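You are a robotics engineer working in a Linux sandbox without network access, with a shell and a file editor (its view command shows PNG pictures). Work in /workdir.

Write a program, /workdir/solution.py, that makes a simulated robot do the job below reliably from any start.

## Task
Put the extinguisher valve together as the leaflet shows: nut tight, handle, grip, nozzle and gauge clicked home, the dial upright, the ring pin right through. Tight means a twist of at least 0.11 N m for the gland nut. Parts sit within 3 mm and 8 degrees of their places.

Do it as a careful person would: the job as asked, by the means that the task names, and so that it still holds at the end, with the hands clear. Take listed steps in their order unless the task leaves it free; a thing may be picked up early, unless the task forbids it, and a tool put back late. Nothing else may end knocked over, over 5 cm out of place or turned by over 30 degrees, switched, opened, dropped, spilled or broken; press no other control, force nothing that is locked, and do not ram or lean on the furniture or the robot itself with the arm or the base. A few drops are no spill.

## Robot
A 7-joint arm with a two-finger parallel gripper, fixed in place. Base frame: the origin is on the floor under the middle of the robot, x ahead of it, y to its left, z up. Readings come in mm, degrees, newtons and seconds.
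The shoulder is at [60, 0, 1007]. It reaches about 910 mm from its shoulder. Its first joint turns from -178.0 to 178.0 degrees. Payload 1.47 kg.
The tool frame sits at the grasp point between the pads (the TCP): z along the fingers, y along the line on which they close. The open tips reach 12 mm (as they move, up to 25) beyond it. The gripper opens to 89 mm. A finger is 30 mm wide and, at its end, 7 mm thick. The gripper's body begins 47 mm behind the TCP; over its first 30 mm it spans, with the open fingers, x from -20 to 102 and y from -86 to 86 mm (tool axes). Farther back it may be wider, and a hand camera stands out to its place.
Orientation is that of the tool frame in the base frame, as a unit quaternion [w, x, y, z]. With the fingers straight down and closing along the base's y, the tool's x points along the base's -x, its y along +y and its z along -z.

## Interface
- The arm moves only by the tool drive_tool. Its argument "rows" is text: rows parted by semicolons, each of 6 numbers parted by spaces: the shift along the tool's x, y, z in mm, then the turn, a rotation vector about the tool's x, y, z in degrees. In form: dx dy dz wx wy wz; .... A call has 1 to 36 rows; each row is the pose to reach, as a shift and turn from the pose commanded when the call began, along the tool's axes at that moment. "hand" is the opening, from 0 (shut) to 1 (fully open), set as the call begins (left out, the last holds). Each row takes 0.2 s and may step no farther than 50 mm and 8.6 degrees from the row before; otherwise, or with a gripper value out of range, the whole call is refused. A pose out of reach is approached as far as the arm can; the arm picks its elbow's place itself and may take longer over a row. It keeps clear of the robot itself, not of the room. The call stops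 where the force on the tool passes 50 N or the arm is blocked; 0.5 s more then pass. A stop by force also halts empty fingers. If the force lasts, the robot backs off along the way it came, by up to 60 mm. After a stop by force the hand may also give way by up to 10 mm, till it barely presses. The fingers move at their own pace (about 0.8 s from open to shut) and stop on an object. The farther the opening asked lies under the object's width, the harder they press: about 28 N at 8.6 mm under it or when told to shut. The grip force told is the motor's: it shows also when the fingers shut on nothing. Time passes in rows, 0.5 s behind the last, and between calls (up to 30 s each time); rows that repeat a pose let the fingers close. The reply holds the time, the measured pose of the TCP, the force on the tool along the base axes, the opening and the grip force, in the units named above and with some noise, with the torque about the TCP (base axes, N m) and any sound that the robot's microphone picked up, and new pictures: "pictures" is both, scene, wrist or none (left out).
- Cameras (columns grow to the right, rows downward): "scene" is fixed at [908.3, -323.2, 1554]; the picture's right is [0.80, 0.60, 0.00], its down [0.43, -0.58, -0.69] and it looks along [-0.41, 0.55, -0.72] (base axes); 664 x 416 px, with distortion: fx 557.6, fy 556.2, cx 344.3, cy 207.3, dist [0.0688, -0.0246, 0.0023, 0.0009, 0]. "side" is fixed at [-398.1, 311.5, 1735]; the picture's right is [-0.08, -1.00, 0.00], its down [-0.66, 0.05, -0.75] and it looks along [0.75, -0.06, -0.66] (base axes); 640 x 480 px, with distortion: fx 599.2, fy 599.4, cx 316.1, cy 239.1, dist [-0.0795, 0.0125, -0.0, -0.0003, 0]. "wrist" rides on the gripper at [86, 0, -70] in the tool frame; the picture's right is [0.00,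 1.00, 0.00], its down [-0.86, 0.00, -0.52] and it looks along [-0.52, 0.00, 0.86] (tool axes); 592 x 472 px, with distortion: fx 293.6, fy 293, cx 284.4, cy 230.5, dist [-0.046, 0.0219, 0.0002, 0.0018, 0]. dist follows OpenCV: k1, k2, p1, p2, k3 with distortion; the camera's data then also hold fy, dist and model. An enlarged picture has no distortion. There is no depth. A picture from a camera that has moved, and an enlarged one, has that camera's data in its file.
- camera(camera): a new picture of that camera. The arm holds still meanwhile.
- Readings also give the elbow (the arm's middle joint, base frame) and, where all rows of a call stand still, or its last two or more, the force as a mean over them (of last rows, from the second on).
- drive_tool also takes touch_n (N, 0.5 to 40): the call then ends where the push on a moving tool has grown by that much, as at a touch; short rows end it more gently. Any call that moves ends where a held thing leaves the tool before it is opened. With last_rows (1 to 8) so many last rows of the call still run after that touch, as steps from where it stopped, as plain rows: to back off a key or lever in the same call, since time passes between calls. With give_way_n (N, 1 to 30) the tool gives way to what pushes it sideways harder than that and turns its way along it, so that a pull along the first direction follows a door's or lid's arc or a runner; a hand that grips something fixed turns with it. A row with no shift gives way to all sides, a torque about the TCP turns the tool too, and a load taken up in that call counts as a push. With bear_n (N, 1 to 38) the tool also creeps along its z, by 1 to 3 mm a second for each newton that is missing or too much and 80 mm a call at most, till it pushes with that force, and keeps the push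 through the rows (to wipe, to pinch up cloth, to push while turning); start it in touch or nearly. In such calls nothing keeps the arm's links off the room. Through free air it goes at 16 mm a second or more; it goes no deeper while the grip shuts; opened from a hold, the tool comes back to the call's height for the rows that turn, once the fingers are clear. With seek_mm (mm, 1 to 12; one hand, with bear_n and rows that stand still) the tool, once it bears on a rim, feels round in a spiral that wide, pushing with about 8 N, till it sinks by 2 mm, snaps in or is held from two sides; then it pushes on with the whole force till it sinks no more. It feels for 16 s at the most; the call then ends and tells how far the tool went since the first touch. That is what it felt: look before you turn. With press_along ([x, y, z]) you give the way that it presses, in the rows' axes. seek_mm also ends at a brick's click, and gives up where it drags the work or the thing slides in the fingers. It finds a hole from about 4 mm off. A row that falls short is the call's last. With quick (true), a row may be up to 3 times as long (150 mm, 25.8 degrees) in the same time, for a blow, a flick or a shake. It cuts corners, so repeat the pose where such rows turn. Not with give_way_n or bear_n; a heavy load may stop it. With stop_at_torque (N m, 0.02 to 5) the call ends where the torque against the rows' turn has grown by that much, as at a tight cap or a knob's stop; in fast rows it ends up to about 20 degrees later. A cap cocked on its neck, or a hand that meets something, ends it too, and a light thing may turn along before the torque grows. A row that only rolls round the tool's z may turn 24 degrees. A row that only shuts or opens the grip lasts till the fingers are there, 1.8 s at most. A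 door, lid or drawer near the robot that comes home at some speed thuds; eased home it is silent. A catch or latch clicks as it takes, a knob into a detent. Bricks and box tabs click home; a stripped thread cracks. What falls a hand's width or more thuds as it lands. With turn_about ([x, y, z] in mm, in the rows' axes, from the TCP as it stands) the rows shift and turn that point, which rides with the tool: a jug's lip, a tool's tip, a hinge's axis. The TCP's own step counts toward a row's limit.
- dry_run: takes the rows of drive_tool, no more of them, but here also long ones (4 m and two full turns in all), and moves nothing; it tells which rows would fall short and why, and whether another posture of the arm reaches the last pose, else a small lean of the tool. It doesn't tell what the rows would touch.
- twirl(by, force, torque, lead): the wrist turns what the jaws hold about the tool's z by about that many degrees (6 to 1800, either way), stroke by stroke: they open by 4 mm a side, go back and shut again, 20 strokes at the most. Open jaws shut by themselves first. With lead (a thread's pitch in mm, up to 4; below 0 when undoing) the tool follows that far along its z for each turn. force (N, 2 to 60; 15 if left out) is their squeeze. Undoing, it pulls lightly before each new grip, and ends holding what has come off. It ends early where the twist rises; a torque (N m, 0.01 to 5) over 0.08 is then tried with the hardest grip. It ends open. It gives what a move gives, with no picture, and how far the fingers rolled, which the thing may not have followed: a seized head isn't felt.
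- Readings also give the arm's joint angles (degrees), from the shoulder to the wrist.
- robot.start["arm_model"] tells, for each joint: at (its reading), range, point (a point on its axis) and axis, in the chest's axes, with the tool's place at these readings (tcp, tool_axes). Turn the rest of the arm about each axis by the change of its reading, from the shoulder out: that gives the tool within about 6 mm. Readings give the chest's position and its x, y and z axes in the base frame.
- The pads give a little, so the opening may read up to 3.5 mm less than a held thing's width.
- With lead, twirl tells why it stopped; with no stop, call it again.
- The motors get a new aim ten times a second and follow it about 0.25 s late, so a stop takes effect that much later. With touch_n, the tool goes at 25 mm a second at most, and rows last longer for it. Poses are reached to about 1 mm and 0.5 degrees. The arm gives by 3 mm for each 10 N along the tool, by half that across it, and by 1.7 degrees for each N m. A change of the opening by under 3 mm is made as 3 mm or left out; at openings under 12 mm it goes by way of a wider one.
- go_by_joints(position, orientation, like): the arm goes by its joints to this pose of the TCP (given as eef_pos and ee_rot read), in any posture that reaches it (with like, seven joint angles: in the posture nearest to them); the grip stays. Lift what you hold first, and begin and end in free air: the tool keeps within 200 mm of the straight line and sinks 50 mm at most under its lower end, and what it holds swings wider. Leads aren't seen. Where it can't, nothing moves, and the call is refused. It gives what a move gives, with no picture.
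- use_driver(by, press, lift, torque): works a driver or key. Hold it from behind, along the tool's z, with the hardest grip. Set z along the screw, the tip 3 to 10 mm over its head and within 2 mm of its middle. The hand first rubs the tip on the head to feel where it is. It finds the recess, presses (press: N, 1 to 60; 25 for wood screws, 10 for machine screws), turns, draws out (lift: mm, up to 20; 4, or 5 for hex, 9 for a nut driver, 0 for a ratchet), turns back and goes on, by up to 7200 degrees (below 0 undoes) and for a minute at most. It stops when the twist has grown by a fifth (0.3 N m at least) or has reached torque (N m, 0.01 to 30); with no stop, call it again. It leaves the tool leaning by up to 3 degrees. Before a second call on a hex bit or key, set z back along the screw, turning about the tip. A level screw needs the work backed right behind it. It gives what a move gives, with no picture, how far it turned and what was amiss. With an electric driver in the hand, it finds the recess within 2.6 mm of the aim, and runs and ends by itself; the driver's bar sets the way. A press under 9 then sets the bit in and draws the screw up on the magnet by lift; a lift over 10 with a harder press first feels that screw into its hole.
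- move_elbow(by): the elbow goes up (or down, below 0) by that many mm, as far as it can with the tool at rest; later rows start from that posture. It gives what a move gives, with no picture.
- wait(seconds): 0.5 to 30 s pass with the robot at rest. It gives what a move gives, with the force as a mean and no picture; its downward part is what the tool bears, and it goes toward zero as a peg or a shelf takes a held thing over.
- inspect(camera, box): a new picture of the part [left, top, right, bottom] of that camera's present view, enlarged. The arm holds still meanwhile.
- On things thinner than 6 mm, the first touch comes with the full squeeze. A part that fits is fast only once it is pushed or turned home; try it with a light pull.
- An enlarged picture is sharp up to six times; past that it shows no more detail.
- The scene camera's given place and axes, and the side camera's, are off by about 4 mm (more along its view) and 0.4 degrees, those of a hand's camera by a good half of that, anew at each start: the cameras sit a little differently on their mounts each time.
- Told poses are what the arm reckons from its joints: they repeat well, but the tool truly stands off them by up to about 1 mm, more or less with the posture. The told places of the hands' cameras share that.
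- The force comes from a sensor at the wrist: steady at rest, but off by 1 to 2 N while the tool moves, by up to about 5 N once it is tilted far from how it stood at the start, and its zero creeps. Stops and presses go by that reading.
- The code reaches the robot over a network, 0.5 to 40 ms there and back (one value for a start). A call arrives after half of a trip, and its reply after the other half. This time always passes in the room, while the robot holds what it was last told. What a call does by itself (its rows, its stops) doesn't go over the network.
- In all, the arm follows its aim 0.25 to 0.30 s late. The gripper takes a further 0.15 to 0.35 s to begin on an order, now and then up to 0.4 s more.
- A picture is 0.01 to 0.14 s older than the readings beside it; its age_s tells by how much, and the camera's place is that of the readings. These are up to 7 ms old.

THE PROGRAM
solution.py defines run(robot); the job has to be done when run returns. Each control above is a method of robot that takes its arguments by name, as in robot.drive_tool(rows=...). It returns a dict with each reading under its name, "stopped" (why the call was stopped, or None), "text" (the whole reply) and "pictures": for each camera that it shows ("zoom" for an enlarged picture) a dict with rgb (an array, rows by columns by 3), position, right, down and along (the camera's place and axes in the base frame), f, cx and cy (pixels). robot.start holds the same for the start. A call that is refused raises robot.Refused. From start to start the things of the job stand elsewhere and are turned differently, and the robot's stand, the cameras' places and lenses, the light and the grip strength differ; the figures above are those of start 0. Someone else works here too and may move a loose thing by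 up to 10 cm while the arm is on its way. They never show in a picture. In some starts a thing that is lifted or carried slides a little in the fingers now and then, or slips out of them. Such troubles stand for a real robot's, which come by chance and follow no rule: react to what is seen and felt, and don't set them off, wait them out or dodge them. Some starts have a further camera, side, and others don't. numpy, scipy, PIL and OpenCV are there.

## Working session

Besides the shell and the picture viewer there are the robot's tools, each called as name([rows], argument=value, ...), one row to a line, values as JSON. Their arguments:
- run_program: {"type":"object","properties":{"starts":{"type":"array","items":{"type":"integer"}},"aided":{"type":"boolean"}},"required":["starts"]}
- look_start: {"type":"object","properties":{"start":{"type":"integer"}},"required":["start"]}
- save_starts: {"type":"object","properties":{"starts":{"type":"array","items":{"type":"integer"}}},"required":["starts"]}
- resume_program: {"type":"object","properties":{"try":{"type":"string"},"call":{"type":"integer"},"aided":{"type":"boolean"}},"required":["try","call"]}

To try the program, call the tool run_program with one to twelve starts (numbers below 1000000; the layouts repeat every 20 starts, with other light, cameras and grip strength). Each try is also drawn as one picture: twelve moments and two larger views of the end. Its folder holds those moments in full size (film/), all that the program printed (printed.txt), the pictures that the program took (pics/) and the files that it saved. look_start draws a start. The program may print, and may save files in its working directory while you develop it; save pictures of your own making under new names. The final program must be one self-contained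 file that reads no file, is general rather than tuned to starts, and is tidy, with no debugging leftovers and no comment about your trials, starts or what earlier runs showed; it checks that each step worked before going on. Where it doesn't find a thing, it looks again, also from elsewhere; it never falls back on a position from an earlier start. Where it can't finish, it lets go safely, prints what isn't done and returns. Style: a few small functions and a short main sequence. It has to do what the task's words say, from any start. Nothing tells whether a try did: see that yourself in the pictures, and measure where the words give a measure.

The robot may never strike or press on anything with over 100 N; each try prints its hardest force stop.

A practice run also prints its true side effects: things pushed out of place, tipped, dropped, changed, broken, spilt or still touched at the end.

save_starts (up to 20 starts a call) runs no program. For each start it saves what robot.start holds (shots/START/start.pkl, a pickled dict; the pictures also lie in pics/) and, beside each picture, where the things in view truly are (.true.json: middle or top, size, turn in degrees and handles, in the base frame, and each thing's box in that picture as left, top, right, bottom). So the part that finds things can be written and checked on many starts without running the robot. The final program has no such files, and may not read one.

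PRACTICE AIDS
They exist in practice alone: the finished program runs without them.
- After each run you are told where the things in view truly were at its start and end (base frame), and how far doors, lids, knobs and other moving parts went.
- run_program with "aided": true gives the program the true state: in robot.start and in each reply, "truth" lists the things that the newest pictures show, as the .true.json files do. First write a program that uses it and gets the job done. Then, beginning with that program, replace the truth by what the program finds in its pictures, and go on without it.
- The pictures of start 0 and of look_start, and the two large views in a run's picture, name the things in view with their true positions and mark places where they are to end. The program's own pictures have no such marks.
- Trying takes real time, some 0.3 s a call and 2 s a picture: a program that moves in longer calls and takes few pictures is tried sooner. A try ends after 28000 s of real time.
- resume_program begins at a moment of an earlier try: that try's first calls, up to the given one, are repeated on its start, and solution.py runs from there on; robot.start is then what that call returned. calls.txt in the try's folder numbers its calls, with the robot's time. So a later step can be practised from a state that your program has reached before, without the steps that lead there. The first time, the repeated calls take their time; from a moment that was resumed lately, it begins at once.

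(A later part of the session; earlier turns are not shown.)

```bash
cd /workdir && ls && wc -l src/*.py solution.py && tail -60 solution.py && cat dev/x_drop.py && ls runs | tail -10
```

```text
__pycache__
dev
pics
runs
shots
solution.py
src
start0
v
   244 src/1_geometry.py
   131 src/2_models.py
   247 src/3_vision.py
   185 src/4_arm.py
   132 src/5_parts.py
   123 src/6_cell.py
   218 src/7_find.py
   110 src/8_plan.py
   277 src/9_job.py
  1773 solution.py
  3440 total
    if what == "inhand" and EXTRA: fixed_pictures(cell, (apply(T, mid) + apply(cell.valve, 70 * Z)) / 2 if norm(apply(T, mid) - apply(cell.valve, 70 * Z)) < 120 else apply(T, mid), 70)
    NOTES.append(dict(what=what, part=part and cell.parts.index(part), T=T, before=before, score=score, pic=pic, truth=t, hand=cell.T, wood=cell.wood, valve=cell.valve, things=[(names[id(s)], U) for s, U in cell.things(part)]))
    pickle.dump(NOTES, open("notes.pkl", "wb"))
CELL, EXTRA = [], False
def fixed_pictures(cell, point, radius, tag=None):
    for camera, lens in cell.robot.start["pictures"].items():
        if camera == "wrist": continue
        local = apply(inv(told_pose(lens)), point); size = np.array(lens["rgb"].shape[1::-1])
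        half = size * np.clip(lens["f"] * radius / max(local[2], 1) / size[1], 1 / 12, .49)
        middle = np.clip([lens["cx"], lens["cy"]] + lens["f"] * local[:2] / max(local[2], 1), half, size - half)
        if tag: log(tag, camera, len(PICS))
        cell.call("inspect", camera=camera, box=[int(v) for v in np.r_[middle - half, middle + half]])
_stock = take_stock
def take_stock(cell, side):
    first = cell.outline is None
    _stock(cell, side)
    if EXTRA and first: fixed_pictures(cell, apply(cell.valve, 50 * Z), 80, "CALIB")
def save(cell, tag):
    pickle.dump(dict(valve=cell.valve, mount=cell.mount, lenses={k: dict(v, rgb=v['rgb'].shape) for k, v in cell.robot.start['pictures'].items()}, wood=cell.wood, outline=cell.outline, fixtures=[T for _, T in cell.fixtures], strangers=[T for _, T in cell.strangers],
        parts=[(p.pose, p.rest, p.home, p.placed, p.plan and dict(vars(p.plan), group=p.holds.index(p.plan.group))) for p in cell.parts], start={k: v for k, v in cell.start.items() if k != "pictures"}, held=cell.parts.index(cell.held) if cell.held else None, in_hand=cell.in_hand, aim=cell.aim), open("c_%d.pkl" % NCALL[0], "wb"))
    log("CHECKPOINT", tag, NCALL[0])
def restore(robot, path):
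    I = pickle.load(open(path, "rb")); now = robot.start; robot.start = dict(I["start"], **{k: v for k, v in now.items() if k != "pictures"}); robot.start["pictures"] = {}
    NCALL[0] = int(path.split("_")[-1][:-4])
    cell = Cell(robot); cell.start = I["start"]
    for k in "valve wood outline in_hand aim".split(): setattr(cell, k, I[k])
    cell.mount = I["mount"] if "mount" in I else I["mounts"]["wrist"]
    robot.start["pictures"] = {k: dict(v, rgb=np.zeros(v["rgb"], np.uint8)) for k, v in I["lenses"].items()}
    cell.fixtures = list(zip((BODY, LEAFLET, HOLDER), I["fixtures"])); cell.strangers = [(BONNET.shape, T) for T in I["strangers"]]
    for p, (p.pose, p.rest, p.home, p.placed, pl) in zip(cell.parts, I["parts"]):
        p.plan = pl and Plan(**dict(pl, group=p.holds[min(pl["group"], len(p.holds) - 1)])); p.secured = p.home
    cell.held = None if I["held"] is None else cell.parts[I["held"]]
    return cell
_init = Cell.__init__
def _cell(self, robot): CELL.append(self); self.start = robot.start; _init(self, robot)
Cell.__init__ = _cell
_advance = advance_part
def advance_part(cell, part): save(cell, part.name); _advance(cell, part)
_print = print
def print(*a): log("PRINT", *a, "call", NCALL[0]); _print(*a)
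_run = run
def run(robot):
    import traceback, resource
    try: _run(robot)
    except Exception: log("CRASH", traceback.format_exc()[-900:])
    log("END calls", NCALL[0], "real %d s" % (time.time() - T0), "cpu %d s" % time.process_time(), "rss", resource.getrusage(0).ru_maxrss // 1000, "home", "".join("01"[int(p.home)] for p in CELL[0].parts))
_take, DROPPED = take, set()
def take(cell, part):
    _take(cell, part)
    if part.name in DROPPED: return
    DROPPED.add(part.name)
    rng = np.random.default_rng(int(abs(cell.valve[0, 3]) * 100) + len(DROPPED))
    spot = free_spots(cell, part)[0]
    Us = [stood(part, pose(Rotation.random(random_state=rng).as_matrix()), spot + 30 * Z) for _ in range(120)]
    hands = [U @ inv(cell.in_hand) for U in Us]
    q, s = cell.chain.postures(hands, cell.table)
    ok = [i for i in range(120) if s[i] < 3 and cell.lowest(hands[i]) > 20 and cell.gap(hands[i], 20) >= 15]
    if not ok: return
    cell.travel(hands[ok[0]], q[ok[0]]); cell.fingers(min(88, cell.opening + 25)); cell.advance(Z, 90)
    t = truth_of(part); log("DROPPED", part.name, t["centre"], t.get("tilt"), "call", NCALL[0]); cell.fingers(0)
_take, DROPPED = take, set()
def take(cell, part):
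    _take(cell, part)
    if part.name in DROPPED: return
    DROPPED.add(part.name)
    rng = np.random.default_rng(int(abs(cell.valve[0, 3]) * 100) + len(DROPPED))
    spot = free_spots(cell, part)[0]
    Us = [stood(part, pose(Rotation.random(random_state=rng).as_matrix()), spot + 30 * Z) for _ in range(120)]
    hands = [U @ inv(cell.in_hand) for U in Us]
    q, s = cell.chain.postures(hands, cell.table)
    ok = [i for i in range(120) if s[i] < 3 and cell.lowest(hands[i]) > 20 and cell.gap(hands[i], 20) >= 15]
    if not ok: return
    cell.travel(hands[ok[0]], q[ok[0]]); cell.fingers(min(88, cell.opening + 25)); cell.advance(Z, 90)
    t = truth_of(part); log("DROPPED", part.name, t["centre"], t.get("tilt"), "call", NCALL[0]); cell.fingers(0)
030_start14
030_start18
030_start7
031_start10
031_start11
031_start4
031_start6
031_start8
031_start9
032_start11
```

run_program(starts=[15,16,17,19,7,1], aided=true)

```text
start 15: the program ran to its end; ended at 1782 s after 980 calls; force stops 0; side effects: none; picture: runs/033_start15/film.png
truly, at the start (base frame, mm): valve spring middle [332.0, 270.0, 762.0], turned 122.0 degrees; valve stem middle [725.0, 163.0, 772.0], turned -20.0 degrees; ring pin middle [624.0, 120.0, 791.0], turned -26.0 degrees; gland nut middle [490.0, 146.0, 758.0], turned -161.0 degrees; carrying handle middle [455.0, 379.0, 769.0], turned 127.0 degrees; squeeze grip middle [356.0, 325.0, 758.0], turned 135.0 degrees; pressure gauge middle [650.0, 253.0, 762.0], turned -7.0 degrees; nozzle middle [685.0, 21.0, 759.0], turned -53.0 degrees; valve parts holder middle [625.0, 50.0, 762.0], turned -26.0 degrees
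truly, at the end (base frame, mm): valve spring middle [511.0, 249.0, 826.0], turned 77.0 degrees; valve stem middle [511.0, 249.0, 851.0], turned 155.0 degrees; ring pin middle [494.0, 250.0, 870.0], turned -44.0 degrees; gland nut middle [511.0, 249.0, 848.0], turned -25.0 degrees; carrying handle middle [488.0, 272.0, 855.0], turned -45.0 degrees; squeeze grip middle [489.0, 270.0, 882.0], turned -45.0 degrees; pressure gauge middle [488.0, 226.0, 811.0], turned -45.0 degrees; nozzle middle [545.0, 214.0, 812.0], turned -140.0 degrees; valve parts holder middle [625.0, 50.0, 763.0], turned -26.0 degrees
the spring slipped out of the fingers; trying again
the stem slipped out of the fingers; trying again
the gland nut slipped out of the fingers; trying again
the handle slipped out of the fingers; trying again
the grip slipped out of the fingers; trying again
the ring pin slipped out of the fingers; trying again
the ring pin was not gripped properly; trying again
the ring pin slipped out of the fingers; trying again
the gauge slipped out of the fingers; trying again
the nozzle slipped out of the fingers; trying again

start 16: the program ran to its end; ended at 1683 s after 958 calls; force stops 0; side effects: none; picture: runs/033_start16/film.png
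truly, at the start (base frame, mm): valve spring middle [21.0, 528.0, 762.0], turned -62.0 degrees; valve stem middle [244.0, 433.0, 772.0], turned 6.0 degrees; ring pin middle [288.0, 635.0, 791.0], turned -7.0 degrees; gland nut middle [296.0, 426.0, 758.0], turned -119.0 degrees; carrying handle middle [156.0, 645.0, 769.0], turned -167.0 degrees; squeeze grip middle [167.0, 435.0, 758.0], turned -133.0 degrees; pressure gauge middle [426.0, 669.0, 762.0], turned -132.0 degrees; nozzle middle [415.0, 518.0, 759.0], turned -158.0 degrees
truly, at the end (base frame, mm): valve spring middle [136.0, 537.0, 826.0], turned 149.0 degrees; valve stem middle [136.0, 537.0, 851.0], turned 108.0 degrees; ring pin middle [123.0, 526.0, 870.0], turned -179.0 degrees; gland nut middle [135.0, 537.0, 848.0], turned 112.0 degrees; carrying handle middle [103.0, 537.0, 855.0], turned 0.0 degrees; squeeze grip middle [105.0, 537.0, 882.0], turned 0.0 degrees; pressure gauge middle [-7.0, 406.0, 762.0], turned -134.0 degrees; nozzle middle [415.0, 518.0, 759.0], turned -158.0 degrees
the spring slipped out of the fingers; trying again
the hand was held up on its way; trying again
the way to a hold is out of reach; trying again
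the stem slipped out of the fingers; trying again
the gland nut slipped out of the fingers; trying again
the handle slipped out of the fingers; trying again
the grip was not gripped properly; trying again
the grip slipped out of the fingers; trying again
the ring pin slipped out of the fingers; trying again
the gauge slipped out of the fingers; trying again
Stopped: the gauge was not found. Not done: gauge, nozzle.

start 17: the program ran to its end; ended at 1063 s after 589 calls; force stops 0; side effects: valve stem on the floor; picture: runs/033_start17/film.png
truly, at the start (base frame, mm): valve spring middle [453.0, 82.0, 762.0], turned 151.0 degrees; valve stem middle [409.0, 130.0, 772.0], turned -122.0 degrees; ring pin middle [665.0, 147.0, 791.0], turned -63.0 degrees; gland nut middle [371.0, 185.0, 758.0], turned -8.0 degrees; carrying handle middle [403.0, 378.0, 769.0], turned 99.0 degrees; squeeze grip middle [293.0, 293.0, 758.0], turned -170.0 degrees; pressure gauge middle [684.0, 20.0, 762.0], turned -137.0 degrees; nozzle middle [627.0, 11.0, 759.0], turned -88.0 degrees; leaflet middle [671.0, 404.0, 883.0], turned -39.0 degrees; valve parts holder middle [624.0, 91.0, 762.0], turned -63.0 degrees
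truly, at the end (base frame, mm): valve spring middle [475.0, 214.0, 826.0], turned -68.0 degrees; valve stem middle [396.0, -353.0, 7.0], turned 129.0 degrees; ring pin middle [665.0, 147.0, 791.0], turned -63.0 degrees; gland nut middle [371.0, 185.0, 758.0], turned -8.0 degrees; carrying handle middle [403.0, 378.0, 769.0], turned 99.0 degrees; squeeze grip middle [293.0, 293.0, 758.0], turned -170.0 degrees; pressure gauge middle [684.0, 20.0, 762.0], turned -137.0 degrees; nozzle middle [627.0, 11.0, 759.0], turned -88.0 degrees; leaflet middle [746.0, 477.0, 883.0], turned -45.0 degrees; valve parts holder middle [624.0, 91.0, 763.0], turned -63.0 degrees
the spring slipped out of the fingers; trying again
the hand was held up on its way; trying again
the stem slipped out of the fingers; trying again
Stopped: the stem was not found. Not done: stem, gland nut, handle, grip, ring pin, gauge, nozzle.

start 19: the program ran to its end; ended at 2323 s after 1361 calls; force stops 0; side effects: none; picture: runs/033_start19/film.png
truly, at the start (base frame, mm): valve spring middle [725.0, 82.0, 762.0], turned -20.0 degrees; valve stem middle [489.0, 191.0, 772.0], turned 157.0 degrees; ring pin middle [649.0, 209.0, 791.0], turned -56.0 degrees; gland nut middle [411.0, 230.0, 758.0], turned -20.0 degrees; carrying handle middle [467.0, 460.0, 769.0], turned 70.0 degrees; squeeze grip middle [347.0, 324.0, 758.0], turned 149.0 degrees; pressure gauge middle [753.0, 249.0, 762.0], turned 170.0 degrees; nozzle middle [632.0, 123.0, 786.0], turned 124.0 degrees; valve parts holder middle [615.0, 148.0, 762.0], turned -56.0 degrees; tap bonnet middle [786.0, 16.0, 759.0], turned 135.0 degrees; tap plunger middle [839.0, -23.0, 773.0], turned 135.0 degrees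; tap bonnet middle [836.0, 65.0, 759.0], turned 135.0 degrees; tap spring middle [885.0, -69.0, 767.0], turned 135.0 degrees
truly, at the end (base frame, mm): valve spring middle [546.0, 283.0, 826.0], turned -47.0 degrees; valve stem middle [546.0, 284.0, 851.0], turned 59.0 degrees; ring pin middle [530.0, 285.0, 870.0], turned 136.0 degrees; gland nut middle [546.0, 284.0, 848.0], turned 35.0 degrees; carrying handle middle [523.0, 307.0, 855.0], turned -45.0 degrees; squeeze grip middle [525.0, 306.0, 882.0], turned -45.0 degrees; pressure gauge middle [523.0, 262.0, 811.0], turned -45.0 degrees; nozzle middle [580.0, 249.0, 809.0], turned 40.0 degrees; valve parts holder middle [615.0, 148.0, 762.0], turned -56.0 degrees; tap bonnet middle [786.0, 16.0, 759.0], turned 135.0 degrees; tap plunger middle [839.0, -23.0, 773.0], turned 135.0 degrees; tap bonnet middle [836.0, 65.0, 759.0], turned 135.0 degrees; tap spring middle [885.0, -69.0, 767.0], turned 135.0 degrees
the spring slipped out of the fingers; trying again
the stem slipped out of the fingers; trying again
the gland nut slipped out of the fingers; trying again
the handle slipped out of the fingers; trying again
the grip slipped out of the fingers; trying again
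the ring pin slipped out of the fingers; trying again
the ring pin slipped out of the fingers; trying again
the fingers met something at the ring pin; trying again
the ring pin slipped out of the fingers; trying again
the gauge slipped out of the fingers; trying again
the nozzle slipped out of the fingers; trying again

start 7: the program ran to its end; ended at 907 s after 447 calls; force stops 0; side effects: valve handle on the floor; picture: runs/033_start7/film.png
truly, at the start (base frame, mm): valve spring middle [684.0, 73.0, 762.0], turned -56.0 degrees; valve stem middle [567.0, -89.0, 772.0], turned 57.0 degrees; ring pin middle [543.0, 144.0, 791.0], turned -54.0 degrees; gland nut middle [392.0, 144.0, 758.0], turned -129.0 degrees; carrying handle middle [370.0, 377.0, 769.0], turned 95.0 degrees; squeeze grip middle [252.0, 306.0, 758.0], turned 2.0 degrees; pressure gauge middle [630.0, 219.0, 762.0], turned 129.0 degrees; nozzle middle [550.0, 22.0, 759.0], turned -57.0 degrees; valve parts holder middle [510.0, 83.0, 762.0], turned -54.0 degrees; tap bonnet middle [680.0, -20.0, 759.0], turned 135.0 degrees; leaflet middle [623.0, 449.0, 883.0], turned -50.0 degrees
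truly, at the end (base frame, mm): valve stem middle [440.0, 250.0, 851.0], turned 158.0 degrees; ring pin middle [543.0, 144.0, 791.0], turned -54.0 degrees; gland nut middle [440.0, 249.0, 848.0], turned 157.0 degrees; carrying handle middle [6.0, 458.0, 14.0], turned 50.0 degrees; squeeze grip middle [252.0, 306.0, 758.0], turned 2.0 degrees; pressure gauge middle [630.0, 219.0, 762.0], turned 129.0 degrees; nozzle middle [550.0, 22.0, 759.0], turned -57.0 degrees; valve parts holder middle [510.0, 83.0, 762.0], turned -54.0 degrees; tap bonnet middle [680.0, -20.0, 759.0], turned 135.0 degrees; leaflet middle [623.0, 449.0, 883.0], turned -50.0 degrees
the spring slipped out of the fingers; trying again
the stem slipped out of the fingers; trying again
the gland nut slipped out of the fingers; trying again
the handle slipped out of the fingers; trying again
Stopped: the handle was not found. Not done: handle, grip, ring pin, gauge, nozzle.

start 1: the program ran to its end; ended at 1910 s after 1141 calls; force stops 0; side effects: none; picture: runs/033_start1/film.png
truly, at the start (base frame, mm): valve spring middle [704.0, -18.0, 780.0], turned 93.0 degrees; valve stem middle [735.0, 194.0, 772.0], turned 18.0 degrees; ring pin middle [750.0, 78.0, 791.0], turned -46.0 degrees; gland nut middle [540.0, 121.0, 758.0], turned 66.0 degrees; carrying handle middle [563.0, 392.0, 769.0], turned -38.0 degrees; squeeze grip middle [440.0, 273.0, 758.0], turned -137.0 degrees; pressure gauge middle [851.0, 130.0, 762.0], turned -174.0 degrees; nozzle middle [747.0, -10.0, 786.0], turned 134.0 degrees
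truly, at the end (base frame, mm): valve spring middle [617.0, 214.0, 826.0], turned -11.0 degrees; valve stem middle [617.0, 214.0, 851.0], turned 73.0 degrees; ring pin middle [577.0, 199.0, 866.0], turned -60.0 degrees; gland nut middle [617.0, 214.0, 848.0], turned -132.0 degrees; carrying handle middle [594.0, 237.0, 855.0], turned -45.0 degrees; squeeze grip middle [595.0, 235.0, 882.0], turned -45.0 degrees; pressure gauge middle [851.0, 130.0, 762.0], turned -174.0 degrees; nozzle middle [747.0, -10.0, 786.0], turned 134.0 degrees
the spring slipped out of the fingers; trying again
the stem slipped out of the fingers; trying again
the gland nut slipped out of the fingers; trying again
the handle slipped out of the fingers; trying again
the handle slipped out of the fingers; trying again
the grip slipped out of the fingers; trying again
the ring pin slipped out of the fingers; trying again
the ring pin was not gripped properly; trying again
the ring pin was not gripped properly; trying again
the ring pin was not gripped properly; trying again
the ring pin slipped out of the fingers; trying again
the ring pin was not gripped properly; trying again
the ring pin slipped out of the fingers; trying again
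the ring pin was not gripped properly; trying again
the ring pin was not gripped properly; trying again
the ring pin slipped out of the fingers; trying again
the ring pin slipped out of the fingers; trying again
Stopped: the ring pin was not found. Not done: ring pin, gauge, nozzle.
```

```bash
cd /workdir && grep -H "DROPPED\|PRINT\|END" runs/033_start{16,17,7,1}/log.txt | cut -c1-190 | sed 's/runs.033_//; s/.log.txt//'
```

```text
start16:DROPPED spring [-72.0, 478.0, 757.0] 90 call 78
start16:PRINT the spring slipped out of the fingers; trying again call 79
start16:PRINT the hand was held up on its way; trying again call 123
start16:PRINT the way to a hold is out of reach; trying again call 140
start16:DROPPED stem [244.0, 433.0, 772.0] 0 call 219
start16:PRINT the stem slipped out of the fingers; trying again call 220
start16:DROPPED gland nut [-30.0, 494.0, 758.0] 0 call 323
start16:PRINT the gland nut slipped out of the fingers; trying again call 324
start16:DROPPED handle [-50.0, 357.0, 769.0] 90 call 444
start16:PRINT the handle slipped out of the fingers; trying again call 445
start16:PRINT the grip was not gripped properly; trying again call 557
start16:DROPPED grip [-64.0, 432.0, 764.0] 90 call 577
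start16:PRINT the grip slipped out of the fingers; trying again call 578
start16:DROPPED ring pin [-24.0, 500.0, 752.0] 90 call 720
start16:PRINT the ring pin slipped out of the fingers; trying again call 721
start16:DROPPED gauge [-7.0, 406.0, 762.0] 180 call 825
start16:PRINT the gauge slipped out of the fingers; trying again call 826
start16:PRINT Stopped: the gauge was not found. Not done: gauge, nozzle. call 929
start16:END calls 930 real 1335 s cpu 228 s rss 226 home 11111100
start17:DROPPED spring [468.0, 323.0, 757.0] 90 call 72
start17:PRINT the spring slipped out of the fingers; trying again call 73
start17:PRINT the hand was held up on its way; trying again call 127
start17:DROPPED stem [396.0, -353.0, 7.0] 98 call 203
start17:PRINT the stem slipped out of the fingers; trying again call 204
start17:PRINT Stopped: the stem was not found. Not done: stem, gland nut, handle, grip, ring pin, gauge, nozzle. call 582
start17:END calls 583 real 1029 s cpu 269 s rss 228 home 10000000
start7:DROPPED spring [471.0, 353.0, 757.0] 90 call 72
start7:PRINT the spring slipped out of the fingers; trying again call 73
start7:DROPPED stem [479.0, 375.0, 772.0] 0 call 184
start7:PRINT the stem slipped out of the fingers; trying again call 185
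start7:DROPPED gland nut [484.0, 352.0, 758.0] 0 call 269
start7:PRINT the gland nut slipped out of the fingers; trying again call 270
start7:DROPPED handle [6.0, 458.0, 14.0] 150 call 366
start7:PRINT the handle slipped out of the fingers; trying again call 367
start7:PRINT Stopped: the handle was not found. Not done: handle, grip, ring pin, gauge, nozzle. call 442
start7:END calls 444 real 888 s cpu 225 s rss 231 home 11100000
start1:PRINT the spring slipped out of the fingers; trying again call 69
start1:DROPPED stem [735.0, 194.0, 772.0] 0 call 149
start1:PRINT the stem slipped out of the fingers; trying again call 150
start1:DROPPED gland nut [535.0, 93.0, 758.0] 0 call 264
start1:PRINT the gland nut slipped out of the fingers; trying again call 265
start1:DROPPED handle [543.0, 400.0, 769.0] 90 call 360
start1:PRINT the handle slipped out of the fingers; trying again call 361
start1:PRINT the handle slipped out of the fingers; trying again call 407
start1:DROPPED grip [404.0, 302.0, 758.0] 0 call 525
start1:PRINT the grip slipped out of the fingers; trying again call 526
start1:DROPPED ring pin [386.0, 273.0, 752.0] 90 call 620
start1:PRINT the ring pin slipped out of the fingers; trying again call 621
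start1:PRINT the ring pin was not gripped properly; trying again call 666
start1:PRINT the ring pin was not gripped properly; trying again call 684
start1:PRINT the ring pin was not gripped properly; trying again call 726
start1:PRINT the ring pin slipped out of the fingers; trying again call 750
start1:PRINT the ring pin was not gripped properly; trying again call 798
start1:PRINT the ring pin slipped out of the fingers; trying again call 849
start1:PRINT the ring pin was not gripped properly; trying again call 912
start1:PRINT the ring pin was not gripped properly; trying again call 945
start1:PRINT the ring pin slipped out of the fingers; trying again call 994
start1:PRINT the ring pin slipped out of the fingers; trying again call 1050
start1:PRINT Stopped: the ring pin was not found. Not done: ring pin, gauge, nozzle. call 1140
start1:END calls 1141 real 1596 s cpu 283 s rss 236 home 11111000
```

```bash
cd /workdir && cat src/9_job.py
```

```text
# ---------------------------------------------------------------- handling

def go_near(cell, T, q, offset):
    """Travel to the pose that lies by an offset beside T, in the posture akin to q."""
    near = shift(offset) @ T
    postures, reached = cell.chain.solve([near], q)
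    if not reached[0]:
        raise Trouble("the way to a hold is out of reach")
    cell.travel(near, postures[0], touch_n=8)


def take(cell, part):
    """Grip the part as planned, after a last look, and lift it."""
    plan, width = part.plan, part.plan.group.width
    T = plan.poses[0] @ plan.grasp
    cell.fingers(width + MARGIN)
    go_near(cell, T, plan.postures[0], -45 * T[:3, 2])
    view = cell.picture(apply(plan.poses[0], part.shape.middle), part.shape.radius + 15)
    starts = [shift(d) @ plan.poses[0] for d in (0 * Z, *2.5 * around(Z, 4))]
    seen, score = best_match(part.shape, starts, [view], (1.2, 1.2, .5, .3, .3, 1.5), cell.things(part))
    note("pregrasp", part, seen, score, plan.poses[0])
    if score < .42:
        raise Trouble(f"the {part.name} is no longer where it was")
    T = seen @ plan.grasp
    cell.home_in(T @ shift(-30 * Z))
    if cell.advance(T[:3, 2], 30, touch_n=4) > 3:
        raise Trouble(f"the fingers met something at the {part.name}")
    cell.fingers(0)
    if not max(2, width - 3.5) < cell.opening < width + 2.5:
        cell.fingers(width + MARGIN)
        raise Trouble(f"the {part.name} was not gripped properly")
    cell.held, cell.in_hand = part, inv(plan.grasp @ nudge(twist(inv(T) @ cell.T) * [1, 0, 1, 0, 1, 0]))
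    cell.advance(Z, 25)


def let_go(cell):
    """Open the fingers a little and draw them back."""
    cell.held.pose, cell.held = cell.carried, None
    cell.line(cell.T, opening=cell.opening + MARGIN)
    cell.advance(cell.T[:3, 2], -40)


def measure_hold(cell, view):
    """Find how the held part sits between the pads now: it may have slid on the way. False if it is not made out."""
    part, pads = cell.held, cell.T @ shift(15 * Z)
    T, score = matched(part.shape, cell.carried, [view], (1.5, .4, 1.5, .5, 1.5, .5), cell.things(), pads)
    note("inhand", part, T, score, cell.carried)
    cell.in_hand = inv(cell.T) @ T
    return score > .42


def set_down(cell, goal, posture):
    """Put the held part on the bench or into the holder, in that pose."""
    part = cell.held
    go_near(cell, goal @ inv(cell.in_hand), posture, 22 * Z)
    measure_hold(cell, cell.picture(apply(cell.carried, part.shape.middle), part.shape.radius + 15))
    cell.home_in(shift(20 * Z) @ goal @ inv(cell.in_hand))
    if cell.lower(22) > 7:
        raise Trouble(f"the {part.name} met something as it was set down")
    let_go(cell)
    part.pose = goal


def hemmed_in(cell, part):
    return bottom(part.shape, part.pose) < cell.table + 3 and clearance(part.shape, part.pose, cell.things(part)) < 10


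def draw_clear(cell, part):
    """Draw a part towards free room, with the shut finger tips on its top."""
    note("DRAG")
    top, hand, ways = foremost(part.shape, part.pose, Z), hand_shape(0), 25 * around(Z, 16)
    room = clearances(part.shape, part.pose, ways, cell.things(part), 25) - 25 * (cell.from_edge(top + 2 * ways) < 20)
    way = ways[np.argmax(room - ways @ unit(top - cell.chain.shoulder) / 10)]
    turns = [turn(np.cross(top - cell.chain.shoulder, Z), lean) @ turn(X, 180) @ S for lean in (0, 20, 40) for S in spins(30)]
    goals = [shift(top - foremost(hand, R, -Z)) @ R for R in turns]
    postures, strain = cell.chain.postures(goals, cell.table)
    best = np.argmin(strain - [clearance(hand, T, cell.things(part), 10) for T in goals])
    cell.fingers(0)
    go_near(cell, goals[best], postures[best], 20 * Z)
    cell.lower(24)
    cell.advance(-Z, 2.5)
    cell.line(shift(way) @ cell.aim, 3)
    cell.advance(Z, 30)
    part.pose = shift(way) @ part.pose


def put_back(cell, part):
    """Set the held part down the way it was taken up, on a free spot of the bench if one is handy."""
    taken = part.plan.poses[0]
    goals = [stood(part, S @ taken, spot) for spot in free_spots(cell, part) for S in spins(30)] + [taken]
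    hands = [T @ inv(cell.in_hand) for T in goals]
    postures, strain = cell.chain.postures(hands, cell.table)
    best = np.argmin(strain - [cell.gap(T, 10) for T in hands] + 8 * (np.arange(len(goals)) == len(goals) - 1))
    set_down(cell, goals[best], postures[best])


def recover(cell):
    """Put back what is held, and get the hand clear of everything."""
    with suppress(Trouble):
        if cell.held:
            put_back(cell, cell.held)
    with suppress(Trouble):
        if cell.held:
            cell.lower(cell.lowest(cell.T))
            let_go(cell)
        elif min(cell.gap(cell.T, 15), cell.lowest(cell.T)) < 15:
            cell.line(cell.T @ shift(-35 * Z), 15, 1)


# ---------------------------------------------------------------- assembling

def valve_seen(cell, view):
    """Where a picture shows the valve; the arm and the camera are a little off in each posture."""
    return fit(BODY, cell.valve, [view], (1.3, 1.3, 1.3, .2, .2, .3), cell.things()[1:] + cell.moving(cell.T)[1:])[0]


def line_up(cell, part, way):
    """Line the held part up before its seat by sight. Returns its pose at the seat."""
    before, goal = shift(-part.lead * way), part.plan.poses[1]
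    cell.line(before @ goal @ inv(cell.in_hand), 15, 1)
    view = cell.picture((apply(cell.carried, part.shape.middle) + apply(cell.valve, 70 * Z)) / 2, 70)
    seen = measure_hold(cell, view)
    goal = valve_seen(cell, view) @ inv(cell.valve) @ goal
    note("host", None, goal, 0, part.plan.poses[1])
    if not seen or clearance(hand_shape(round(cell.opening)), goal @ inv(cell.in_hand), cell.things(), 1) < -.5:
        raise Trouble(f"the {part.name} has slid too far in the fingers")
    cell.home_in(before @ goal @ inv(cell.in_hand))
    return goal


def slide_in(cell, part, goal, way):
    """Move the held part to its seat, feeling for the opening where it catches, and click it in.

    Rubbing round on the rim would turn the nozzle in the fingers, so that one is only touched to it here and there.
    """
    def left():
        return (goal - cell.carried)[:3, 3] @ way

    idle, cell.clicked = cell.force, False
    for again in range(3):
        if again and part.name == "nozzle":
            cell.probe(way)
        elif again:
            cell.seek(way)
        cell.advance(way, max(0, left() + 6), touch_n=part.touch)
        note("left %.1f" % left())
        if left() < part.entered:
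            if part.clicks:
                cell.press(way, left() + 3, 40, idle)
                note("pressed %.1f" % left())
            if cell.clicked or part.name != "grip":     # a grip that has not clicked would tip off
                return True
            break
    cell.advance(way, left() - part.lead)
    return False


def insert(cell, part):
    way = cell.way(part)
    go_near(cell, part.plan.poses[1] @ inv(cell.in_hand), part.plan.postures[1], -part.lead * way)
    if not any(slide_in(cell, part, line_up(cell, part, way), way) for _ in range(2)):
        raise Trouble(f"the {part.name} did not go in")
    part.placed = True
    let_go(cell)
    return cell.clicked


def push_home(cell, part):
    """Press on the back of a placed part with the finger tips. True if it clicks or is felt to be all the way in."""
    way, goal = cell.way(part), part.plan.poses[1]
    opening = 8 if part.name == "gauge" else max(0, part.plan.group.width - 10)
    hand = pose((goal @ part.plan.grasp)[:3, :3])
    leading_edge = apply(hand, (np.clip(150 * way @ hand[:3, 0], -15, 15), 0, tip_reach(opening)))
    T = shift(apply(goal, part.shape.cloud[:, 2].max() * Z) - leading_edge) @ hand
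    cell.fingers(opening)
    go_near(cell, T, part.plan.postures[1], -20 * way)
    cell.home_in(shift(-20 * way) @ T)
    idle, cell.clicked = cell.force, False
    left = cell.advance(way, 20, touch_n=4)
    note("tips at %.1f" % left)
    force = cell.press(way, left + 3 * part.clicks, 43 if part.clicks else 8, idle)
    left = (T - cell.T)[:3, 3] @ way
    cell.advance(way, -15)
    return cell.clicked or left < 1.5 and (force > 30 or not part.clicks)


def tighten(cell):
    """Grip the placed nut from above and screw it down until the twist rises."""
    goals = [cell.valve @ shift((98 + tip_reach(27)) * Z) @ turn(X, 180) @ S for S in spins(30)]
    postures, strain = cell.chain.postures(goals, cell.table)
    best = np.argmin(strain + (postures[:, 6] / 150) ** 2)
    cell.fingers(38)
    go_near(cell, goals[best], postures[best], 35 * Z)
    cell.home_in(shift(30 * Z) @ goals[best])
    if cell.advance(-Z, 30, touch_n=4) > 3:
        raise Trouble("the fingers met something at the nut")
    tight = any("torque" in str(cell.call("twirl", by=720, force=20, torque=.2, lead=1.5)["stopped"]) for _ in range(3))
    cell.aim = cell.T
    cell.advance(Z, 45)
    return tight


def check_seat(cell, part):
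    """Look whether the part is at its seat at all, and whether it is right home there."""
    way, hidden = cell.way(part), part.settles > 20
    home = part.pose = shift(part.settles * way) @ part.plan.poses[1]
    middle = apply(home, part.shape.middle)
    views = [cell.look(middle, part.shape.radius + 40, *side, 220) for side in ([(0, 88)] if hidden else [(-50, 35), (50, 35)])]
    for view in views:
        view.T = cell.valve @ inv(valve_seen(cell, view)) @ view.T
    starts = [shift(-out * way) @ home for out in ((0,) if hidden else (0, 4, 8))]
    T, score = best_match(part.shape, starts, views, (2, 2, 2, 3, 3, 3), [] if hidden else cell.things(part))
    note("final", part, T, score, home)
    off = max(norm(apply(T, part.shape.middle) - middle), norm(twist(inv(home) @ T)[3:]) / 2.5)
    fast = part.secured or not (part.clicks or part.name == "gland nut")
    rim_bare = coloured(views, "bright", apply(cell.valve, 10 * around(Z, 24) + 99 * Z)).mean() < .05
    part.placed = score > .52 and rim_bare if hidden else score > .45
    part.home = part.placed and fast and off < (4.5 if part.clicks else 2.5)
    part.pose = home if part.home else T if part.placed else None


def advance_part(cell, part):
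    """Bring the part one stage nearer to being home."""
    if part.placed:
        part.secured = tighten(cell) if part.name == "gland nut" else push_home(cell, part)
    else:
        locate(cell, part)
        part.plan, part.secured = choose_plan(cell, part), False
        if not part.plan or part.plan.cost > 15 and hemmed_in(cell, part):
            return draw_clear(cell, part)
        note("plan", part)
        take(cell, part)
        if not part.plan.seating:
            return set_down(cell, part.plan.poses[1], part.plan.postures[1])
        part.secured = insert(cell, part)
    check_seat(cell, part)


def install(cell, part):
    """Work on one part until it is home, putting right what goes wrong."""
    troubles = 0
    for _ in range(18):
        try:
            if part.pose is None and part.plan and part.plan.seating:
                check_seat(cell, part)
            if part.home:
                return
            advance_part(cell, part)
        except Lost:
            raise
        except Trouble as trouble:
            print(f"{trouble}; trying again")
            recover(cell)
            troubles += 1
            if part.plan:
                part.plan.group.costs = part.plan.group.costs + 1
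            if troubles % 3 == 0 and not part.placed:
                take_stock(cell, 25 * (-1) ** troubles)
    raise Lost(f"the {part.name} could not be fitted")


def run(robot):
    cell = Cell(robot)
    parked = cell.T, cell.q
    try:
        find_valve(cell)
        take_stock(cell, 0)
        for part in cell.parts:
            install(cell, part)
        for part in cell.parts[3:-1]:       # see that the later steps have loosened nothing
            check_seat(cell, part)
            install(cell, part)
    except Trouble as trouble:
        print(f"Stopped: {trouble}. Not done: {', '.join(p.name for p in cell.parts if not p.home)}.")
        recover(cell)
    with suppress(Trouble):
        cell.travel(*parked)
```

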